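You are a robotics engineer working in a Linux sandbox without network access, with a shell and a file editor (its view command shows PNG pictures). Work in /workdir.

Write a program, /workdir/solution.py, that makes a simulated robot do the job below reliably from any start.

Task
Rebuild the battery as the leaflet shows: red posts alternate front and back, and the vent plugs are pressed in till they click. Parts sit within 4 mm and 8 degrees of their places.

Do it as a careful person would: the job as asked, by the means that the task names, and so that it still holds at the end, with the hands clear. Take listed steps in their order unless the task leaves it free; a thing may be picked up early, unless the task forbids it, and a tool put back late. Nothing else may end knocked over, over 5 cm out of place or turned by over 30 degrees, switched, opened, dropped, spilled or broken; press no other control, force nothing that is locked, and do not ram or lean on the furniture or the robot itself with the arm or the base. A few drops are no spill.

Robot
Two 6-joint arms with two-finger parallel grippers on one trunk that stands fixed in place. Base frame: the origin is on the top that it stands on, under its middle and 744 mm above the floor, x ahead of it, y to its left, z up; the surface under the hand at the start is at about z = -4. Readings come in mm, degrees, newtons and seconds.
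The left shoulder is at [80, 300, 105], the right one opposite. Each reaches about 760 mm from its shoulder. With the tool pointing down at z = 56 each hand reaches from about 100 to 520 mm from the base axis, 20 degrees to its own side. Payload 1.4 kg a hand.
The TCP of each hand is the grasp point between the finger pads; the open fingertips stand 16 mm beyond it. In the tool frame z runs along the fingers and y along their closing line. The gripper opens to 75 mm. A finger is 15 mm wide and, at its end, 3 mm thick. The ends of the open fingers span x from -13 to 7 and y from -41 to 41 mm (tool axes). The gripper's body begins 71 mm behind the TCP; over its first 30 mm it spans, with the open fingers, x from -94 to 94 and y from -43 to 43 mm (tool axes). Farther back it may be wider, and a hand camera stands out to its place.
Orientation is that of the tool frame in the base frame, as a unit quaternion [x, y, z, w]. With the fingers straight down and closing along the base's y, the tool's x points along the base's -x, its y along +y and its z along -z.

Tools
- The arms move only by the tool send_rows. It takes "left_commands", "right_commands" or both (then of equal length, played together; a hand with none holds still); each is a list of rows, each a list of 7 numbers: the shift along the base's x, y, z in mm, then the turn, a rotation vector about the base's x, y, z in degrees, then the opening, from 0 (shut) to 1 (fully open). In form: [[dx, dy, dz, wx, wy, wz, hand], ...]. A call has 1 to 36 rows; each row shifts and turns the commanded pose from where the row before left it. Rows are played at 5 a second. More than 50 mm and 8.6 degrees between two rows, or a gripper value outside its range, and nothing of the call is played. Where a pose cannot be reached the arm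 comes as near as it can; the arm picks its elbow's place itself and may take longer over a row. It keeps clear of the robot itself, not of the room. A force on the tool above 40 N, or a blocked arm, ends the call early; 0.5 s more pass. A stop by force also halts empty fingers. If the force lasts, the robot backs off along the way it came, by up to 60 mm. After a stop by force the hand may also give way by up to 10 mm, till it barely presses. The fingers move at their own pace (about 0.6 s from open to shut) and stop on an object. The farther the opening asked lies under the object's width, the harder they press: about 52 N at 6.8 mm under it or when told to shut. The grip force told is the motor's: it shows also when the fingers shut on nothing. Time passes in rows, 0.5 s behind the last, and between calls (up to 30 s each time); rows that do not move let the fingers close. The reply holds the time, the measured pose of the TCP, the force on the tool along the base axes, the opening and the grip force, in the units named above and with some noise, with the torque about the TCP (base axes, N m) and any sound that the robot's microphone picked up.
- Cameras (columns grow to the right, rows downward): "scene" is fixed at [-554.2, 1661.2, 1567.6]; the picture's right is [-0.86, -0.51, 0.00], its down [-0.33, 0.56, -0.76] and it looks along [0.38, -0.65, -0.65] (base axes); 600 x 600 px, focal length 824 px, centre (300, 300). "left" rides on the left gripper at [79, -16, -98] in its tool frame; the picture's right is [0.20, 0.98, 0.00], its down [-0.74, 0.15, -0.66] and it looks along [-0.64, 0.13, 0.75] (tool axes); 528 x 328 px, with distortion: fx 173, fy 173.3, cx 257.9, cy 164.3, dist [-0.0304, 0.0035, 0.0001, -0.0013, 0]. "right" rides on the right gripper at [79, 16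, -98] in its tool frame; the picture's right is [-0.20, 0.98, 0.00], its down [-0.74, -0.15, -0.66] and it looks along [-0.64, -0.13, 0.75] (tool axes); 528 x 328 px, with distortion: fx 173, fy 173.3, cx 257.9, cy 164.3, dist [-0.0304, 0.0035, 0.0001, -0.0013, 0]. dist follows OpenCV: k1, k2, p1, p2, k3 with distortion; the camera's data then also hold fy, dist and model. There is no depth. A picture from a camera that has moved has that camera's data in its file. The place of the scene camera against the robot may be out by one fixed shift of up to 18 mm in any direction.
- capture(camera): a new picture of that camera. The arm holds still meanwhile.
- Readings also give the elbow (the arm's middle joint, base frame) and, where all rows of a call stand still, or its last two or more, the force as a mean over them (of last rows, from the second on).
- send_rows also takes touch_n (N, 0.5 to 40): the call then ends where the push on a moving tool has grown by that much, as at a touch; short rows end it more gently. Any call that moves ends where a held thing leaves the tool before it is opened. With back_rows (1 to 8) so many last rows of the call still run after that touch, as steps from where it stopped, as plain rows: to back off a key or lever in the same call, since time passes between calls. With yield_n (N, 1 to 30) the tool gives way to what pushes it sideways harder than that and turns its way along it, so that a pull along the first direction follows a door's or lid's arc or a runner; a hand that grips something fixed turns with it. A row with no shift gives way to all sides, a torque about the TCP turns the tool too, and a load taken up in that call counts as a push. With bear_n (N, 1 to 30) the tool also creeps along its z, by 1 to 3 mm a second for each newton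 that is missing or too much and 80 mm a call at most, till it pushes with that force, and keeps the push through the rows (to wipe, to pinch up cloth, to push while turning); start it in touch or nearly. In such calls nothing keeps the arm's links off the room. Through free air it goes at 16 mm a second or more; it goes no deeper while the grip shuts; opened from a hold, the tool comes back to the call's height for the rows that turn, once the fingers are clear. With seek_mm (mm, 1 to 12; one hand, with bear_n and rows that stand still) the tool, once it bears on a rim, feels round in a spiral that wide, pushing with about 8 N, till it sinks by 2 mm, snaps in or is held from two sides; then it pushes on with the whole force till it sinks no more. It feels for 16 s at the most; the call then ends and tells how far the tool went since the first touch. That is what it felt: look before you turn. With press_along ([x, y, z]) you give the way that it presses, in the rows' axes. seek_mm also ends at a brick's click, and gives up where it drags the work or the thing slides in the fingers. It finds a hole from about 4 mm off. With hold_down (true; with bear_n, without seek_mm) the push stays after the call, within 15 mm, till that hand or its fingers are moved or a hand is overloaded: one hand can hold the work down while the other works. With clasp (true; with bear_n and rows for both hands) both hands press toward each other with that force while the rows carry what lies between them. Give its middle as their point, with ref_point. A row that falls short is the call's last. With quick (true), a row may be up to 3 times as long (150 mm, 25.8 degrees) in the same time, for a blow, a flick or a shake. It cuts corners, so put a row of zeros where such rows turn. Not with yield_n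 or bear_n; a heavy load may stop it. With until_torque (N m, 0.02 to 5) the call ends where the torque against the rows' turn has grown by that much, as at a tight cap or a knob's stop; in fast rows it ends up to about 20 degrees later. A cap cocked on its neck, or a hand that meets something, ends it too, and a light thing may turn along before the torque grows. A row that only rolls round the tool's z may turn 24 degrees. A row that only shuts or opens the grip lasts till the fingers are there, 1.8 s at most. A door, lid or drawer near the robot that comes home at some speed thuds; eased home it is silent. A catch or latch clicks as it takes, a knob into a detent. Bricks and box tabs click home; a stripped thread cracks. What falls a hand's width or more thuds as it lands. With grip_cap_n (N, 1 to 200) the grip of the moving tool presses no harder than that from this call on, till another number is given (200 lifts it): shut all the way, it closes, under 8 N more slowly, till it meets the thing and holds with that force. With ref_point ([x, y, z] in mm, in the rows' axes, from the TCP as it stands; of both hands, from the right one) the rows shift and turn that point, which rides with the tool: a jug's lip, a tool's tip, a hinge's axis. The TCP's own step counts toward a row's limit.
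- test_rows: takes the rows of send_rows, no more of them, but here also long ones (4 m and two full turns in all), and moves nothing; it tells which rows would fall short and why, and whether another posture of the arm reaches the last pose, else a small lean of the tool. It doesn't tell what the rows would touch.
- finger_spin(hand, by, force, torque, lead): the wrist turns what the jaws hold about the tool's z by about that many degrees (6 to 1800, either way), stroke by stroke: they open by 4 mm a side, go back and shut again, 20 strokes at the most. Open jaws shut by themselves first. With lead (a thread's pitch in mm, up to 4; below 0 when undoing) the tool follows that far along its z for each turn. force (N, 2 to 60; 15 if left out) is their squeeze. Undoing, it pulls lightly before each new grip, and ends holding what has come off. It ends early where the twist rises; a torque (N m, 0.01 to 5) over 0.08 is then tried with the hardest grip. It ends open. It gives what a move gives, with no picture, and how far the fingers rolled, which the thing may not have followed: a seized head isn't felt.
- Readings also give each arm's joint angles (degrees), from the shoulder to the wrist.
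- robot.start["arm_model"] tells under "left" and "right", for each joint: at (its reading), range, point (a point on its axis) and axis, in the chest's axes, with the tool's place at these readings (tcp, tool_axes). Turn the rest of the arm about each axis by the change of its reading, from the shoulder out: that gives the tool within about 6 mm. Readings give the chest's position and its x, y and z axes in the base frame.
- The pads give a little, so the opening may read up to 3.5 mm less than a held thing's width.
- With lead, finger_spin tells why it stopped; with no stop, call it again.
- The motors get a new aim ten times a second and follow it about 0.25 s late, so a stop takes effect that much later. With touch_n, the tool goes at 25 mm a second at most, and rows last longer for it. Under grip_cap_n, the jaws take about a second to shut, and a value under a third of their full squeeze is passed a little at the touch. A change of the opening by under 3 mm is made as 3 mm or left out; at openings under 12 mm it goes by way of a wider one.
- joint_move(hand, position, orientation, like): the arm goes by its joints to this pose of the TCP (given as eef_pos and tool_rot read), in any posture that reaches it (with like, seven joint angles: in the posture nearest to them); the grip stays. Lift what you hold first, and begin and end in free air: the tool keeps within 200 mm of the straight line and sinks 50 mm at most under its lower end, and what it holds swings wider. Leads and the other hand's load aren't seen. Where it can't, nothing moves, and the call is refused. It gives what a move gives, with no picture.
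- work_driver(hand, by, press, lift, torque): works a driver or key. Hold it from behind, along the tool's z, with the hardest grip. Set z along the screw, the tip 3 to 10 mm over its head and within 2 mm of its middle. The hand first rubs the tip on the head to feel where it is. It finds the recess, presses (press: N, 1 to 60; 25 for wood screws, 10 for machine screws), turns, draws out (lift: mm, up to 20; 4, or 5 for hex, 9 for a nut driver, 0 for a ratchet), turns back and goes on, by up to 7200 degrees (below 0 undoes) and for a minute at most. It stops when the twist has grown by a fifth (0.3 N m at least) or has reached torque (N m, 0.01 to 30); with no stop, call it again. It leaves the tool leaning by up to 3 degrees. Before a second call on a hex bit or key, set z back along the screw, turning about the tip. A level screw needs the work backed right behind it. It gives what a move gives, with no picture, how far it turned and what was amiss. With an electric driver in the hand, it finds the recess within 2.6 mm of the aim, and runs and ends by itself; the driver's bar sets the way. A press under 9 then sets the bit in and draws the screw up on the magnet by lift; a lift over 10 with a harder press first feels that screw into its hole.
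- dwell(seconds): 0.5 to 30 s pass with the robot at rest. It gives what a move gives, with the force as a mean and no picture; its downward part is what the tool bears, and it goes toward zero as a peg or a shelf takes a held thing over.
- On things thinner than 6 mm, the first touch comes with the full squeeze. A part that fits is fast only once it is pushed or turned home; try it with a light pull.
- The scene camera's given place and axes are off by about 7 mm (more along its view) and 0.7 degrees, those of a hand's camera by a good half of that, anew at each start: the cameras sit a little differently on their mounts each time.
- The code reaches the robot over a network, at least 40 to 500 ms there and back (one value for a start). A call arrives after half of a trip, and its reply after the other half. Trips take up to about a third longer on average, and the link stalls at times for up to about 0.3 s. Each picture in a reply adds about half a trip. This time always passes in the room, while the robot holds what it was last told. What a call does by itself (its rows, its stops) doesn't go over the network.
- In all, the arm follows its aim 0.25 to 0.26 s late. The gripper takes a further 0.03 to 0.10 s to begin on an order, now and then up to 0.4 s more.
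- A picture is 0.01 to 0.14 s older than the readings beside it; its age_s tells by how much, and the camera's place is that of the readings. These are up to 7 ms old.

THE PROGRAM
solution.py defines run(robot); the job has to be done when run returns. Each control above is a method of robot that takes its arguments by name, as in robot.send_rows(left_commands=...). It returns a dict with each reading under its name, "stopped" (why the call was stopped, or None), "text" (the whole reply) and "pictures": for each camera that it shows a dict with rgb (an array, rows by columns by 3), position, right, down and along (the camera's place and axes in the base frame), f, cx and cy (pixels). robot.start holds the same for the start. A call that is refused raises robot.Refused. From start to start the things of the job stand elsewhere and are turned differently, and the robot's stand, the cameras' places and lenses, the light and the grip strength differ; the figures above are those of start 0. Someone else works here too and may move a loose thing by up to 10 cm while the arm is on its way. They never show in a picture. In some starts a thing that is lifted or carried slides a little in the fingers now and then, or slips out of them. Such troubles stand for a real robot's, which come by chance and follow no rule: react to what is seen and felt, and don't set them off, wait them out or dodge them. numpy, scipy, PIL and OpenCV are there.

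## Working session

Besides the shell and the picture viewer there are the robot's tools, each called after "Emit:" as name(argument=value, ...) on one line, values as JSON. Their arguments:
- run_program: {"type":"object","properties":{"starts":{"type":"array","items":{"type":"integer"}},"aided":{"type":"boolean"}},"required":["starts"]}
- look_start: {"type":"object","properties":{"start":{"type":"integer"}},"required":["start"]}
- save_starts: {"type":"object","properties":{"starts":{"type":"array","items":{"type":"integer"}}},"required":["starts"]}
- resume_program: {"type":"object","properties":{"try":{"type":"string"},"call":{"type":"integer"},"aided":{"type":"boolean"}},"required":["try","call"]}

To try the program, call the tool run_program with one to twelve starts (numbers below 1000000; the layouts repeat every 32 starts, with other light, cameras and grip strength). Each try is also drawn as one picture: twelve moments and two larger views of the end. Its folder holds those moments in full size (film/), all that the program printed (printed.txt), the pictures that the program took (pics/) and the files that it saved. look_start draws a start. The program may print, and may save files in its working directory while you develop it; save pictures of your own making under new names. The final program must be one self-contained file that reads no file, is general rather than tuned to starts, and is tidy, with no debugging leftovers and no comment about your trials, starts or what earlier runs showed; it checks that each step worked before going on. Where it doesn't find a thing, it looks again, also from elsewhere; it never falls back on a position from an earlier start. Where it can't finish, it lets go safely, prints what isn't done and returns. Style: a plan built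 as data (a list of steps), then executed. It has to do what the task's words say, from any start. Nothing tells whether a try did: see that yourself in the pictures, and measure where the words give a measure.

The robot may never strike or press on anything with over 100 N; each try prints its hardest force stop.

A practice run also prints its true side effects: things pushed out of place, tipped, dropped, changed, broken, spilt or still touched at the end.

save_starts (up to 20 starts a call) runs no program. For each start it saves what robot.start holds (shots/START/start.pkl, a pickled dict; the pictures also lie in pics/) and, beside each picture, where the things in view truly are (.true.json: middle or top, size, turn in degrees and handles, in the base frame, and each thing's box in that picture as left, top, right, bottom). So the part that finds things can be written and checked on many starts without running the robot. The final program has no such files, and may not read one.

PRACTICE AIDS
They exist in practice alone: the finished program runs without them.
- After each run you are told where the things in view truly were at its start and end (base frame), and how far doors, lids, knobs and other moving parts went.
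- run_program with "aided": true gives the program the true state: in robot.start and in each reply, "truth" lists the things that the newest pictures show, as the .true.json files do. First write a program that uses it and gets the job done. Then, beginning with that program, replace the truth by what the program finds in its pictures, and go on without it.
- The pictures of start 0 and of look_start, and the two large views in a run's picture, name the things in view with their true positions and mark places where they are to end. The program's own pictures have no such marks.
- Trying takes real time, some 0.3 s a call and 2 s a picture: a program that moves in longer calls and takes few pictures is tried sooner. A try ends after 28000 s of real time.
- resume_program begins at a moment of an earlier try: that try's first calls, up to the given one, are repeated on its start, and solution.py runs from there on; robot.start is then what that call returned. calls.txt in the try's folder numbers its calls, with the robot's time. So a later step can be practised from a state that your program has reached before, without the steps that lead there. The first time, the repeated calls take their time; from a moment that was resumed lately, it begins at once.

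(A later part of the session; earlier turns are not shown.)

Emit:
run_program(starts=[1,3,5,7,11,13,19,31], aided=true)

```text
start 1: the program ran to its end; ended at 116 s after 59 calls; force stops 0; side effects: none; picture: runs/020_start1/film.png
truly, at the start (base frame, mm): lead plate pack middle [277.0, 600.0, 50.0], turned -127.0 degrees; lead plate pack middle [553.0, 651.0, 23.0], turned 77.0 degrees; lead plate pack middle [308.0, 507.0, 50.0], turned -25.0 degrees; lead plate pack middle [403.0, 396.0, 50.0], turned 71.0 degrees; lead plate pack middle [503.0, 267.0, 50.0], turned 21.0 degrees; lead plate pack middle [299.0, 426.0, 50.0], turned 97.0 degrees; battery lid middle [433.0, -45.0, 21.0], turned -103.0 degrees; lead link middle [512.0, 188.0, 1.0], turned -152.0 degrees; lead link middle [207.0, 153.0, 1.0], turned 81.0 degrees; lead link middle [281.0, 339.0, 1.0], turned 129.0 degrees; lead link middle [546.0, -48.0, 1.0], turned -19.0 degrees; lead link middle [390.0, -173.0, 6.0], turned -83.0 degrees; plus terminal cover middle [152.0, 51.0, 6.0], turned -135.0 degrees; vent plug middle [365.0, 74.0, 14.0], turned 77.0 degrees; vent plug middle [356.0, 35.0, 14.0], turned 77.0 degrees; vent plug middle [346.0, -4.0, 14.0], turned 77.0 degrees
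truly, at the end (base frame, mm): lead plate pack middle [277.0, 600.0, 50.0], turned -127.0 degrees; lead plate pack middle [606.0, 673.0, 18.0], turned 155.0 degrees; lead plate pack middle [308.0, 507.0, 50.0], turned -25.0 degrees; lead plate pack middle [403.0, 396.0, 50.0], turned 71.0 degrees; lead plate pack middle [503.0, 267.0, 50.0], turned 21.0 degrees; lead plate pack middle [299.0, 426.0, 50.0], turned 97.0 degrees; battery lid middle [433.0, -45.0, 21.0], turned -103.0 degrees; lead link middle [512.0, 188.0, 1.0], turned -152.0 degrees; lead link middle [207.0, 153.0, 1.0], turned 81.0 degrees; lead link middle [281.0, 339.0, 1.0], turned 129.0 degrees; lead link middle [546.0, -48.0, 1.0], turned -19.0 degrees; lead link middle [390.0, -173.0, 6.0], turned -83.0 degrees; plus terminal cover middle [152.0, 51.0, 6.0], turned -135.0 degrees; vent plug middle [365.0, 74.0, 14.0], turned 77.0 degrees; vent plug middle [356.0, 35.0, 14.0], turned 77.0 degrees; vent plug middle [346.0, -4.0, 14.0], turned 77.0 degrees
plate pack of cell 3: the fingers don't get round it
plate pack of cell 3: it is out of reach
plate pack of cell 3: it is out of reach
False
cpu 5 MB 190

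start 3: the program ran to its end; ended at 93 s after 41 calls; force stops 0; side effects: none; picture: runs/020_start3/film.png
truly, at the start (base frame, mm): lead plate pack middle [184.0, 313.0, 15.0], turned -15.0 degrees; lead plate pack middle [317.0, 473.0, 59.0], turned 162.0 degrees; lead plate pack middle [158.0, 133.0, 51.0], turned -64.0 degrees; lead plate pack middle [409.0, 281.0, 51.0], turned -74.0 degrees; lead plate pack middle [93.0, 490.0, 51.0], turned 169.0 degrees; lead plate pack middle [357.0, 346.0, 55.0], turned -149.0 degrees; battery lid middle [414.0, 10.0, 20.0], turned 83.0 degrees; lead link middle [421.0, -253.0, 2.0], turned 153.0 degrees; lead link middle [159.0, -60.0, 2.0], turned 99.0 degrees; lead link middle [218.0, -68.0, 8.0], turned 112.0 degrees; lead link middle [381.0, 166.0, 2.0], turned -135.0 degrees; lead link middle [60.0, -102.0, 2.0], turned 61.0 degrees; plus terminal cover middle [180.0, 30.0, 7.0], turned -172.0 degrees; vent plug middle [302.0, 83.0, 7.0], turned -117.0 degrees; vent plug middle [320.0, -14.0, 15.0], turned 92.0 degrees; vent plug middle [322.0, -54.0, 15.0], turned 92.0 degrees
truly, at the end (base frame, mm): lead plate pack middle [283.0, 218.0, 57.0], turned -88.0 degrees; lead plate pack middle [317.0, 473.0, 59.0], turned 162.0 degrees; lead plate pack middle [158.0, 133.0, 51.0], turned -64.0 degrees; lead plate pack middle [409.0, 281.0, 51.0], turned -74.0 degrees; lead plate pack middle [93.0, 490.0, 51.0], turned 169.0 degrees; lead plate pack middle [357.0, 346.0, 55.0], turned -149.0 degrees; battery lid middle [414.0, 10.0, 20.0], turned 83.0 degrees; lead link middle [421.0, -253.0, 2.0], turned 153.0 degrees; lead link middle [159.0, -60.0, 2.0], turned 99.0 degrees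; lead link middle [218.0, -68.0, 8.0], turned 112.0 degrees; lead link middle [381.0, 166.0, 2.0], turned -135.0 degrees; lead link middle [60.0, -102.0, 2.0], turned 61.0 degrees; plus terminal cover middle [180.0, 30.0, 7.0], turned -172.0 degrees; vent plug middle [302.0, 83.0, 7.0], turned -117.0 degrees; vent plug middle [320.0, -14.0, 15.0], turned 92.0 degrees; vent plug middle [322.0, -54.0, 15.0], turned 92.0 degrees
True
cpu 5 MB 190

start 5: the program ran to its end; ended at 87 s after 41 calls; force stops 0; side effects: none; picture: runs/020_start5/film.png
truly, at the start (base frame, mm): lead plate pack middle [477.0, 402.0, 47.0], turned -21.0 degrees; lead plate pack middle [307.0, 228.0, 47.0], turned 107.0 degrees; lead plate pack middle [395.0, 178.0, 47.0], turned 110.0 degrees; lead plate pack middle [426.0, 290.0, 4.0], turned 9.0 degrees; lead plate pack middle [100.0, 47.0, 47.0], turned -78.0 degrees; lead plate pack middle [228.0, 336.0, 55.0], turned -175.0 degrees; battery lid middle [456.0, -170.0, 18.0], turned -79.0 degrees; lead link middle [183.0, -79.0, -2.0], turned 134.0 degrees; lead link middle [386.0, 87.0, -2.0], turned 110.0 degrees; lead link middle [192.0, -242.0, -2.0], turned -105.0 degrees; lead link middle [354.0, -332.0, 2.0], turned 102.0 degrees; lead link middle [260.0, -47.0, -2.0], turned -162.0 degrees; plus terminal cover middle [304.0, -353.0, 1.0], turned -179.0 degrees; vent plug middle [299.0, -80.0, 7.0], turned -82.0 degrees; vent plug middle [352.0, -129.0, 11.0], turned 101.0 degrees; vent plug middle [360.0, -169.0, 11.0], turned 101.0 degrees
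truly, at the end (base frame, mm): lead plate pack middle [477.0, 402.0, 47.0], turned -21.0 degrees; lead plate pack middle [307.0, 228.0, 47.0], turned 107.0 degrees; lead plate pack middle [395.0, 178.0, 47.0], turned 110.0 degrees; lead plate pack middle [278.0, 95.0, 53.0], turned -79.0 degrees; lead plate pack middle [100.0, 47.0, 47.0], turned -78.0 degrees; lead plate pack middle [228.0, 336.0, 55.0], turned -175.0 degrees; battery lid middle [456.0, -170.0, 18.0], turned -79.0 degrees; lead link middle [183.0, -79.0, -2.0], turned 134.0 degrees; lead link middle [386.0, 87.0, -2.0], turned 110.0 degrees; lead link middle [192.0, -242.0, -2.0], turned -105.0 degrees; lead link middle [354.0, -332.0, 2.0], turned 102.0 degrees; lead link middle [260.0, -47.0, -2.0], turned -162.0 degrees; plus terminal cover middle [304.0, -353.0, 1.0], turned -179.0 degrees; vent plug middle [299.0, -80.0, 7.0], turned -82.0 degrees; vent plug middle [352.0, -129.0, 11.0], turned 101.0 degrees; vent plug middle [360.0, -169.0, 11.0], turned 101.0 degrees
True
cpu 5 MB 190

start 7: the program ran to its end; ended at 280 s after 131 calls; force stops 0; side effects: none; picture: runs/020_start7/film.png
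truly, at the start (base frame, mm): lead plate pack middle [73.0, -136.0, 52.0], turned -99.0 degrees; lead plate pack middle [478.0, -48.0, 18.0], turned 178.0 degrees; lead plate pack middle [404.0, -135.0, 52.0], turned 97.0 degrees; lead plate pack middle [314.0, 63.0, 60.0], turned -41.0 degrees; lead plate pack middle [407.0, 19.0, 60.0], turned 92.0 degrees; lead plate pack middle [383.0, -320.0, 52.0], turned -171.0 degrees; battery lid middle [457.0, -576.0, 21.0], turned 0.0 degrees; lead link middle [126.0, -251.0, 3.0], turned 105.0 degrees; lead link middle [405.0, -229.0, 3.0], turned 158.0 degrees; lead link middle [277.0, -481.0, 9.0], turned 92.0 degrees; lead link middle [141.0, -402.0, 3.0], turned 99.0 degrees; lead link middle [510.0, -494.0, 3.0], turned -155.0 degrees; plus terminal cover middle [379.0, -654.0, 14.0], turned -162.0 degrees; vent plug middle [292.0, -361.0, 10.0], turned -48.0 degrees; vent plug middle [310.0, -468.0, 16.0], turned 91.0 degrees; vent plug middle [310.0, -508.0, 16.0], turned 91.0 degrees
truly, at the end (base frame, mm): lead plate pack middle [73.0, -136.0, 52.0], turned -99.0 degrees; lead plate pack middle [172.0, -55.0, 17.0], turned 24.0 degrees; lead plate pack middle [404.0, -135.0, 52.0], turned 97.0 degrees; lead plate pack middle [314.0, 63.0, 60.0], turned -41.0 degrees; lead plate pack middle [406.0, 20.0, 60.0], turned 93.0 degrees; lead plate pack middle [383.0, -320.0, 52.0], turned -171.0 degrees; battery lid middle [457.0, -576.0, 21.0], turned 0.0 degrees; lead link middle [126.0, -251.0, 3.0], turned 105.0 degrees; lead link middle [405.0, -229.0, 3.0], turned 158.0 degrees; lead link middle [277.0, -481.0, 9.0], turned 92.0 degrees; lead link middle [141.0, -402.0, 3.0], turned 99.0 degrees;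 lead link middle [510.0, -494.0, 3.0], turned -155.0 degrees; plus terminal cover middle [379.0, -654.0, 14.0], turned -162.0 degrees; vent plug middle [310.0, -468.0, 16.0], turned 91.0 degrees; vent plug middle [310.0, -508.0, 16.0], turned 91.0 degrees; vent plug middle [311.0, -548.0, 16.0], turned 91.0 degrees
plate pack of cell 3: stopped in row 5 (right hand): the held thing left the tool
plate pack of cell 3: the fingers don't get round it
plate pack of cell 3: stopped in row 26 (left hand): the held thing left the tool
cpu 9 MB 193

start 11: the program ran to its end; ended at 144 s after 77 calls; force stops 0; side effects: none; picture: runs/020_start11/film.png
truly, at the start (base frame, mm): lead plate pack middle [421.0, 557.0, 62.0], turned -102.0 degrees; lead plate pack middle [514.0, 333.0, 54.0], turned 96.0 degrees; lead plate pack middle [509.0, 273.0, 54.0], turned -107.0 degrees; lead plate pack middle [687.0, 451.0, 54.0], turned 124.0 degrees; lead plate pack middle [558.0, 629.0, 28.0], turned 78.0 degrees; lead plate pack middle [185.0, 437.0, 54.0], turned 126.0 degrees; battery lid middle [456.0, -155.0, 23.0], turned -52.0 degrees; lead link middle [454.0, 139.0, 5.0], turned -84.0 degrees; lead link middle [157.0, -18.0, 5.0], turned 8.0 degrees; lead link middle [521.0, 155.0, 5.0], turned 132.0 degrees; lead link middle [86.0, -22.0, 5.0], turned -129.0 degrees; lead link middle [274.0, -52.0, 11.0], turned 143.0 degrees; plus terminal cover middle [171.0, -98.0, 10.0], turned -168.0 degrees; vent plug middle [374.0, 113.0, 10.0], turned -139.0 degrees; vent plug middle [352.0, 12.0, 18.0], turned 78.0 degrees; vent plug middle [343.0, -27.0, 18.0], turned 78.0 degrees
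truly, at the end (base frame, mm): lead plate pack middle [421.0, 557.0, 62.0], turned -102.0 degrees; lead plate pack middle [514.0, 333.0, 54.0], turned 96.0 degrees; lead plate pack middle [509.0, 273.0, 54.0], turned -107.0 degrees; lead plate pack middle [687.0, 451.0, 54.0], turned 124.0 degrees; lead plate pack middle [375.0, 247.0, 60.0], turned -103.0 degrees; lead plate pack middle [185.0, 437.0, 54.0], turned 126.0 degrees; battery lid middle [456.0, -155.0, 23.0], turned -52.0 degrees; lead link middle [454.0, 139.0, 5.0], turned -84.0 degrees; lead link middle [157.0, -18.0, 5.0], turned 8.0 degrees; lead link middle [521.0, 155.0, 5.0], turned 132.0 degrees; lead link middle [86.0, -22.0, 5.0], turned -129.0 degrees; lead link middle [274.0, -52.0, 11.0], turned 143.0 degrees; plus terminal cover middle [171.0, -98.0, 10.0], turned -168.0 degrees; vent plug middle [374.0, 113.0, 10.0], turned -139.0 degrees; vent plug middle [352.0, 12.0, 18.0], turned 78.0 degrees; vent plug middle [343.0, -27.0, 18.0], turned 78.0 degrees
plate pack of cell 3: it is not where it was
True
cpu 7 MB 192

start 13: the program ran to its end; ended at 9 s after 3 calls; force stops 0; side effects: none; picture: runs/020_start13/film.png
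truly, at the start (base frame, mm): lead plate pack middle [498.0, 361.0, 10.0], turned -133.0 degrees; lead plate pack middle [207.0, 384.0, 53.0], turned 58.0 degrees; lead plate pack middle [634.0, 611.0, 53.0], turned -137.0 degrees; lead plate pack middle [502.0, 226.0, 53.0], turned 19.0 degrees; battery lid middle [445.0, -14.0, 24.0], turned -99.0 degrees; lead link middle [316.0, 146.0, 8.0], turned -134.0 degrees; lead link middle [108.0, -44.0, 4.0], turned 68.0 degrees; lead link middle [233.0, 28.0, 7.0], turned -75.0 degrees; lead link middle [285.0, 0.0, 10.0], turned -5.0 degrees; plus terminal cover middle [402.0, -208.0, 9.0], turned -132.0 degrees; vent plug middle [368.0, 100.0, 17.0], turned 81.0 degrees; vent plug middle [362.0, 61.0, 17.0], turned 81.0 degrees; vent plug middle [355.0, 21.0, 17.0], turned 81.0 degrees; vent plug middle [349.0, -18.0, 17.0], turned 81.0 degrees; vent plug middle [342.0, -58.0, 17.0], turned 81.0 degrees; vent plug middle [307.0, -138.0, 9.0], turned 9.0 degrees
truly, at the end (base frame, mm): lead plate pack middle [184.0, 475.0, 53.0], turned 119.0 degrees; lead plate pack middle [498.0, 361.0, 10.0], turned -133.0 degrees; lead plate pack middle [207.0, 384.0, 53.0], turned 58.0 degrees; lead plate pack middle [634.0, 611.0, 53.0], turned -137.0 degrees; lead plate pack middle [502.0, 226.0, 53.0], turned 19.0 degrees; lead plate pack middle [260.0, 559.0, 53.0], turned -29.0 degrees; battery lid middle [445.0, -14.0, 24.0], turned -99.0 degrees; lead link middle [316.0, 146.0, 8.0], turned -134.0 degrees; lead link middle [108.0, -44.0, 4.0], turned 68.0 degrees; lead link middle [233.0, 28.0, 7.0], turned -75.0 degrees; lead link middle [285.0, 0.0, 10.0], turned -5.0 degrees; vent plug middle [368.0, 100.0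, 17.0], turned 81.0 degrees; vent plug middle [362.0, 61.0, 17.0], turned 81.0 degrees; vent plug middle [355.0, 21.0, 17.0], turned 81.0 degrees; vent plug middle [349.0, -18.0, 17.0], turned 81.0 degrees; vent plug middle [342.0, -58.0, 17.0], turned 81.0 degrees
False
cpu 3 MB 190

start 19: the program ran to its end; ended at 218 s after 96 calls; force stops 0; side effects: none; picture: runs/020_start19/film.png
truly, at the start (base frame, mm): lead plate pack middle [457.0, 748.0, 18.0], turned -104.0 degrees; lead plate pack middle [252.0, 529.0, 49.0], turned 94.0 degrees; lead plate pack middle [677.0, 624.0, 49.0], turned 108.0 degrees; lead plate pack middle [485.0, 465.0, 49.0], turned -123.0 degrees; lead plate pack middle [568.0, 493.0, 57.0], turned 163.0 degrees; lead plate pack middle [530.0, 309.0, 49.0], turned 166.0 degrees; battery lid middle [450.0, 124.0, 19.0], turned 84.0 degrees; lead link middle [234.0, 343.0, 0.0], turned -95.0 degrees; lead link middle [164.0, 4.0, 0.0], turned -89.0 degrees; lead link middle [120.0, 235.0, 0.0], turned -16.0 degrees; lead link middle [194.0, 238.0, 0.0], turned -127.0 degrees; plus terminal cover middle [285.0, 364.0, 6.0], turned 167.0 degrees; vent plug middle [361.0, 159.0, 13.0], turned 76.0 degrees; vent plug middle [352.0, 121.0, 13.0], turned 76.0 degrees; vent plug middle [342.0, 82.0, 13.0], turned 76.0 degrees; vent plug middle [332.0, 43.0, 13.0], turned 76.0 degrees
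truly, at the end (base frame, mm): lead plate pack middle [477.0, 744.0, 18.0], turned -104.0 degrees; lead plate pack middle [677.0, 624.0, 49.0], turned 108.0 degrees; lead plate pack middle [485.0, 465.0, 49.0], turned -123.0 degrees; lead plate pack middle [568.0, 493.0, 57.0], turned 163.0 degrees; lead plate pack middle [530.0, 309.0, 49.0], turned 166.0 degrees; battery lid middle [450.0, 124.0, 19.0], turned 84.0 degrees; lead link middle [234.0, 343.0, 0.0], turned -95.0 degrees; lead link middle [164.0, 4.0, 0.0], turned -89.0 degrees; lead link middle [120.0, 235.0, 0.0], turned -16.0 degrees; lead link middle [194.0, 238.0, 0.0], turned -127.0 degrees; plus terminal cover middle [285.0, 364.0, 6.0], turned 167.0 degrees; vent plug middle [361.0, 159.0, 13.0], turned 76.0 degrees; vent plug middle [352.0, 121.0, 13.0], turned 76.0 degrees; vent plug middle [342.0, 82.0, 13.0], turned 76.0 degrees; vent plug middle [332.0, 43.0, 13.0], turned 76.0 degrees; vent plug middle [322.0, 4.0, 13.0], turned 76.0 degrees
plate pack of cell 3: stopped in row 10 (left hand): the held thing left the tool
plate pack of cell 3: stopped in row 11 (left hand): the held thing left the tool
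plate pack of cell 3: stopped in row 12 (left hand): the held thing left the tool
False
cpu 31 MB 200

start 31: the program ran to its end; ended at 169 s after 87 calls; force stops 0; side effects: none; picture: runs/020_start31/film.png
truly, at the start (base frame, mm): lead plate pack middle [363.0, 618.0, 18.0], turned -91.0 degrees; lead plate pack middle [305.0, 460.0, 53.0], turned -91.0 degrees; lead plate pack middle [211.0, 227.0, 45.0], turned -159.0 degrees; lead plate pack middle [546.0, 514.0, 45.0], turned 75.0 degrees; lead plate pack middle [189.0, 463.0, 45.0], turned 2.0 degrees; lead plate pack middle [539.0, 454.0, 45.0], turned 86.0 degrees; battery lid middle [442.0, -87.0, 16.0], turned -91.0 degrees; lead link middle [422.0, 275.0, -4.0], turned 121.0 degrees; lead link middle [108.0, -177.0, -4.0], turned -2.0 degrees; lead link middle [98.0, -132.0, -4.0], turned 17.0 degrees; lead link middle [244.0, -37.0, 2.0], turned 79.0 degrees; lead link middle [436.0, 134.0, -4.0], turned -49.0 degrees; plus terminal cover middle [315.0, -88.0, 8.0], turned 101.0 degrees; vent plug middle [351.0, 64.0, -1.0], turned 3.0 degrees; vent plug middle [348.0, -26.0, 9.0], turned 89.0 degrees; vent plug middle [348.0, -66.0, 9.0], turned 89.0 degrees
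truly, at the end (base frame, mm): lead plate pack middle [321.0, 207.0, 51.0], turned -91.0 degrees; lead plate pack middle [305.0, 460.0, 53.0], turned -91.0 degrees; lead plate pack middle [211.0, 227.0, 45.0], turned -159.0 degrees; lead plate pack middle [546.0, 514.0, 45.0], turned 75.0 degrees; lead plate pack middle [189.0, 463.0, 45.0], turned 2.0 degrees; lead plate pack middle [539.0, 454.0, 45.0], turned 86.0 degrees; battery lid middle [442.0, -87.0, 16.0], turned -91.0 degrees; lead link middle [422.0, 275.0, -4.0], turned 121.0 degrees; lead link middle [108.0, -177.0, -4.0], turned -2.0 degrees; lead link middle [98.0, -132.0, -4.0], turned 17.0 degrees; lead link middle [244.0, -37.0, 2.0], turned 79.0 degrees; lead link middle [436.0, 134.0, -4.0], turned -49.0 degrees; plus terminal cover middle [315.0, -88.0, 8.0], turned 101.0 degrees; vent plug middle [351.0, 64.0, -1.0], turned 3.0 degrees; vent plug middle [348.0, -26.0, 9.0], turned 89.0 degrees; vent plug middle [348.0, -66.0, 9.0], turned 89.0 degrees
plate pack of cell 3: stopped in row 5 (left hand): the held thing left the tool
False
cpu 7 MB 190
```

```bash
cd /workdir/runs; for s in 1 7 19 31; do echo "#### $s"; grep -v "settle\|TEXT\|recheck\|lowered\| base " 020_start$s/trace.txt | cut -c1-160 | head -48; done
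```

```text
#### 1
1/0 t3 == plate pack of cell 3 left [562.4 645.2  26.6] w9 tilt 48>50 32.42 posts part 74>0
4/1 t10  look 0.74 [-3.7  0.0  0.7  3.3  2.0  1.7] T[ 2.9 -1.8  0.8] t72/72
4/1 t10 == plate pack of cell 3 left [558.7 645.3  27.2] w9 tilt 47>50 28.71 posts part 72>0
6/2 t13  look 0.67 [ 1.8 -2.9  0.2  0.7 -0.4 -0.5] T[1.1 1.1 0.5] t72/71
10/2 t23  at grasp [ 1.0  0.3  5.0  0.2 -0.3 -0.0]
11/2 t25  at grasp [ 1.0  0.3  4.7  0.3 -0.5 -0.1]
12/2 t27  at grasp [ 2.1  0.7  4.1  0.6 -0.8  0.2]
12/2 t27 MISHAP the fingers don't get round it
40/15 t68 == plate pack of cell 3 left [562.8 642.4  26.9] w9 tilt 45>50 31.33 posts part 71>0
44/16 t83  look 0.78 [-2.5  0.3 -0.0 -0.5  2.0  0.3] T[ 1.2 -0.2  1.1] t72/72
48/16 t94  at grasp [ 0.5 -0.3  2.4  0.2 -0.0 -0.2]
49/16 t96  at grasp [-0.1  1.0 -1.3 -0.1 -0.2  0.2]
50/16 t97  width 8.70 [ 0.2  1.7 -0.1 -0.2 -0.3  0.4] 40.30
52/16 t104  tipped [ -1.0   0.6   5.4 -27.5 -47.6   0.0] [  0.6   1.7 -10.4  -0.8   0.0  -0.2] 8.70 39.70
55/17 t107  held 0.76 [-1.5  1.3 -3.5  6.9  9.1  0.8] T[1.3 1.0 0.6] t37/36 8.70
55/17 t107 MISHAP it is out of reach
56/17 t109 MISHAP it is out of reach
#### 7
1/0 t4 == plate pack of cell 3 right [477.4 -46.7  21.1] w59 tilt 39>25 20.22 posts part 80>0
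4/1 t11  look 0.58 [-0.4  1.6 -0.3  0.1 -0.7  0.1] T[ 0.4 -1.6  0.2] t80/79
6/1 t16  at grasp [ 1.2  0.5  3.2  0.2 -0.1  0.0]
7/1 t18  at grasp [ 0.5  1.6  1.1  0.1 -0.2  0.1]
8/1 t21  width 58.70 [ 1.3 -0.6  0.8 -0.0 -0.3 -0.2] 15.20
10/1 t28  tipped [ 3.1  0.0  9.8  0.0 95.0  0.0] [ 2.4 -0.9  2.0 -0.1 -0.8 -0.2] 57.40 14.80
12/1 t31 MISHAP stopped in row 5 (right hand): the held thing left the tool
46/15 t92   found pack [486.4 -32.5  20.7] 81.58 0.62 T[ 2.0  0.8 -0.7] t82/81
46/15 t92 == plate pack of cell 3 right [486.4 -32.5  20.7] w9 tilt 41>50 39.68 posts part 81>0
50/16 t109  look 0.57 [ 2.5 -1.0 -1.5 -1.5  0.8 -0.3] T[-0.5  1.8  0.8] t82/81
52/16 t115  at grasp [ 0.3  0.6  7.4  0.5 -0.5  0.2]
53/16 t117  at grasp [-0.2  1.4  6.4  0.4 -0.3  0.3]
54/16 t119  at grasp [-0.5  1.7  5.1  0.4 -0.3  0.3]
54/16 t119 MISHAP the fingers don't get round it
85/30 t177 == plate pack of cell 3 left [486.0 -32.3  20.5] w9 tilt 42>50 43.11 posts part 80>0
89/31 t196  look 0.65 [ 0.6  1.2 -2.1 -0.2  2.1  0.1] T[ 1.8 -0.5  1.6] t82/82
92/31 t204  at grasp [ 0.1 -0.7  6.1 -0.4 -0.4 -0.1]
93/31 t206  at grasp [ 0.2 -1.2  5.3 -0.4 -0.5 -0.2]
94/31 t208  at grasp [-0.1 -0.7  3.4 -0.1 -0.0 -0.0]
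95/31 t210  width 8.60 [-0.8 -2.3  1.5 -0.3  0.0 -0.1] 32.20
97/31 t217  tipped [  0.6   0.2   6.9 -18.1  67.6   0.0] [ 5.2  1.9  0.2  0.9 -1.2  0.3] 8.60 31.70
100/32 t220  held 0.71 [ 2.2 -6.6 15.0  8.0 -7.9 -5.0] T[ 3.1 -0.6  1.3] t19/19 8.60
101/32 t228 MISHAP stopped in row 26 (left hand): the held thing left the tool
131/45 t280 Traceback (most recent call last):
  File "solution.py", line 2243, in run
    print(carry_out(bench, plan[2]))
          ~~~~~~~~~^^^^^^^^^^^^^^^^
  File "solution.py", line 2155, in carry_out
    bench.look_around(bench.unclear)
    ~~~~~~~~~~~~~~~~~^^^^^^^^^^^^^^^
  File "solution.py", line 1860, in look_around
    views = self.sweep([station for station, view in self.stations.items() if view in telling])
  File "solution.py", line 1838, in sweep
    self.stations[arm, number] = self.look(arm)
                                 ~~~~~~~~~^^^^^
  File "solution.py", line 1804, in look
    view = View(arm.hand, self.robot.capture(camera=arm.hand)["pictures"][arm.hand], arm.calibration, arm.load)
                          ~~~~~~~~~~~~~~~~~~^^^^^^^^^^^^^^^^^
  File "solution.py", line 2213, in call
    if s.n>LIMIT: raise KeyboardInterrupt
                  ^^^^^^^^^^^^^^^^^^^^^^^
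KeyboardInterrupt

#### 19
1/0 t4 == plate pack of cell 3 left [459.9 748.4  22.6] w61 tilt 49>50 40.41 posts part 80>0
4/1 t10  look 0.67 [-3.0 -2.0 -0.3  3.0  1.8  1.7] T[2.3 1.1 1.7] t77/77
4/1 t10 == plate pack of cell 3 left [456.9 746.4  22.3] w61 tilt 52>50 32.81 posts part 77>0
6/2 t13  look 0.64 [ 1.2 -0.9 -0.2  0.1  0.1 -0.1] T[1.1 2.1 2.0] t77/77
9/2 t21  at grasp [0.4 1.7 1.1 0.2 0.1 0.2]
10/2 t23  at grasp [ 2.2  1.2 -0.1  0.4 -0.2 -0.0]
11/2 t25  width 62.70 [ 1.1  2.2  0.2  0.4 -0.3 -0.0] 14.90
12/2 t29 MISHAP stopped in row 10 (left hand): the held thing left the tool
39/13 t70   found pack [464.8 749.5  23.6] 80.42 0.66 T[-0.6  0.0  0.4] t77/80
39/13 t70   found link [433.9 875.8  15.1] 92.74 0.50 
39/13 t70 == plate pack of cell 3 left [464.8 749.5  23.6] w61 tilt 49>50 51.20 posts part 80>0
43/14 t99  look 0.69 [-1.3 -3.3 -0.6  2.5 -2.0 -0.7] T[0.7 3.3 1.0] t77/77
47/14 t109  at grasp [ 0.3 -0.2  7.8  0.6 -0.4 -0.1]
48/14 t111  at grasp [ 1.2  2.3  8.1  0.6 -0.5  0.1]
49/14 t113  at grasp [ 0.9  0.5  0.1  0.4 -0.2 -0.1]
50/14 t115  width 62.90 [ 0.5  0.4  0.0  0.2 -0.3  0.2] 15.20
51/14 t119 MISHAP stopped in row 11 (left hand): the held thing left the tool
78/25 t160   found pack [472.2 747.5  23.2] 80.46 0.66 T[-0.1 -1.0  0.8] t78/80
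78/25 t160   found link [495.6 825.6  13.8] 90.37 0.44 
78/25 t160 == plate pack of cell 3 left [472.2 747.5  23.2] w61 tilt 49>50 50.45 posts part 80>0
82/26 t189  look 0.65 [-1.2 -2.6 -0.3  1.9 -2.0 -0.5] T[1.2 1.6 1.1] t78/77
86/26 t199  at grasp [ 2.1  1.5  9.7  1.0 -0.8 -0.1]
87/26 t201  at grasp [-0.0  0.9  3.8  0.4 -0.0  0.0]
88/26 t203  at grasp [ 0.4  0.1  2.4  0.2 -0.0  0.0]
89/26 t205  width 63.10 [ 0.3  0.5  2.5  0.2 -0.0  0.1] 15.10
90/26 t208 MISHAP stopped in row 12 (left hand): the held thing left the tool
#### 31
1/0 t3 == plate pack of cell 3 left [358.3 614.5  28.4] w59 tilt 11>25 13.61 posts part 69>0
4/1 t9  look 0.80 [-1.8  2.9 -0.5 -2.7  4.4  1.7] T[ 2.4 -0.8  0.1] t72/72
4/1 t9 == plate pack of cell 3 left [356.5 617.3  27.9] w9 tilt 2>25 21.80 posts part 72>0
6/2 t12  look 0.80 [ 0.3  0.1  0.1 -0.0  0.4 -0.0] T[ 2.1 -0.9  0.0] t72/72
8/2 t16  at grasp [ 1.5  0.1  4.6  0.3 -0.4 -0.1]
9/2 t18  at grasp [ 0.8 -0.9 -0.7 -0.1  0.0 -0.1]
10/2 t20  width 8.70 [-0.3 -0.7 -1.8 -0.4  0.0  0.1] 35.90
12/2 t27  tipped [ 3.3  0.0  3.9  0.0 50.0  0.0] [ -1.0   2.0 -12.5  -0.5   1.1  -0.0] 8.70 35.30
15/3 t29  held 0.70 [ 10.4  -1.4 -12.1  -6.4  30.5 -11.1] T[ 2.5 -1.0  0.7] t57/57 8.70
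18/4 t37  held 0.69 [ 0.0 -0.1  0.7 -0.1 -1.2 -0.1] T[2.0 0.9 3.5] t1/1 8.70
21/4 t42  put down [-0.3  1.1 -0.2 -0.1 -0.2 -0.3] T[0.3 0.7 0.2] t0/0
23/4 t45 == plate pack of cell 3 left [470.0 300.0  54.8] w23 tilt 10>9 5.47 SEAT part 0>0
25/5 t49  look 0.72 [ 1.5 -0.4 -0.2  0.2  0.1 -0.3] T[-1.2  1.1  0.4] t0/0
27/5 t54  at grasp [ 0.0  0.8  2.7 -0.0 -0.1  0.1]
28/5 t56  at grasp [-0.0  0.4  0.2  0.0  0.0 -0.0]
29/5 t57  width 23.80 [-0.3  0.3 -0.1  0.1  0.1 -0.0] 55.60
30/5 t59 MISHAP stopped in row 5 (left hand): the held thing left the tool
64/19 t113 == plate pack of cell 3 left [472.7 294.6  54.4] w23 tilt 14>14 12.85 SEAT part 0>0
69/20 t133  look 0.71 [ 2.0 -1.3 -0.3  0.2  0.1 -0.6] T[-1.4  2.4  0.9] t0/0
72/20 t140  at grasp [ 0.5  0.5 -0.1  0.0 -0.2  0.0]
73/20 t141  width 23.80 [ 0.1  0.6 -0.3  0.0 -0.1  0.0] 55.30
75/21 t143  held 0.70 [ 0.8  0.5 -0.8  0.1 -0.0 -0.4] T[-1.0  1.2  1.1] t1/0 23.80
78/22 t150  held 0.71 [0.1 0.1 0.5 0.1 0.5 0.2] T[-0.2  0.2  2.1] t1/1 23.80
86/23 t166  after 0.72 [-0.1 -0.7 -0.5 -0.1  0.7 -0.4] T[-0.3 -1.9  0.5] t0/0 False
```

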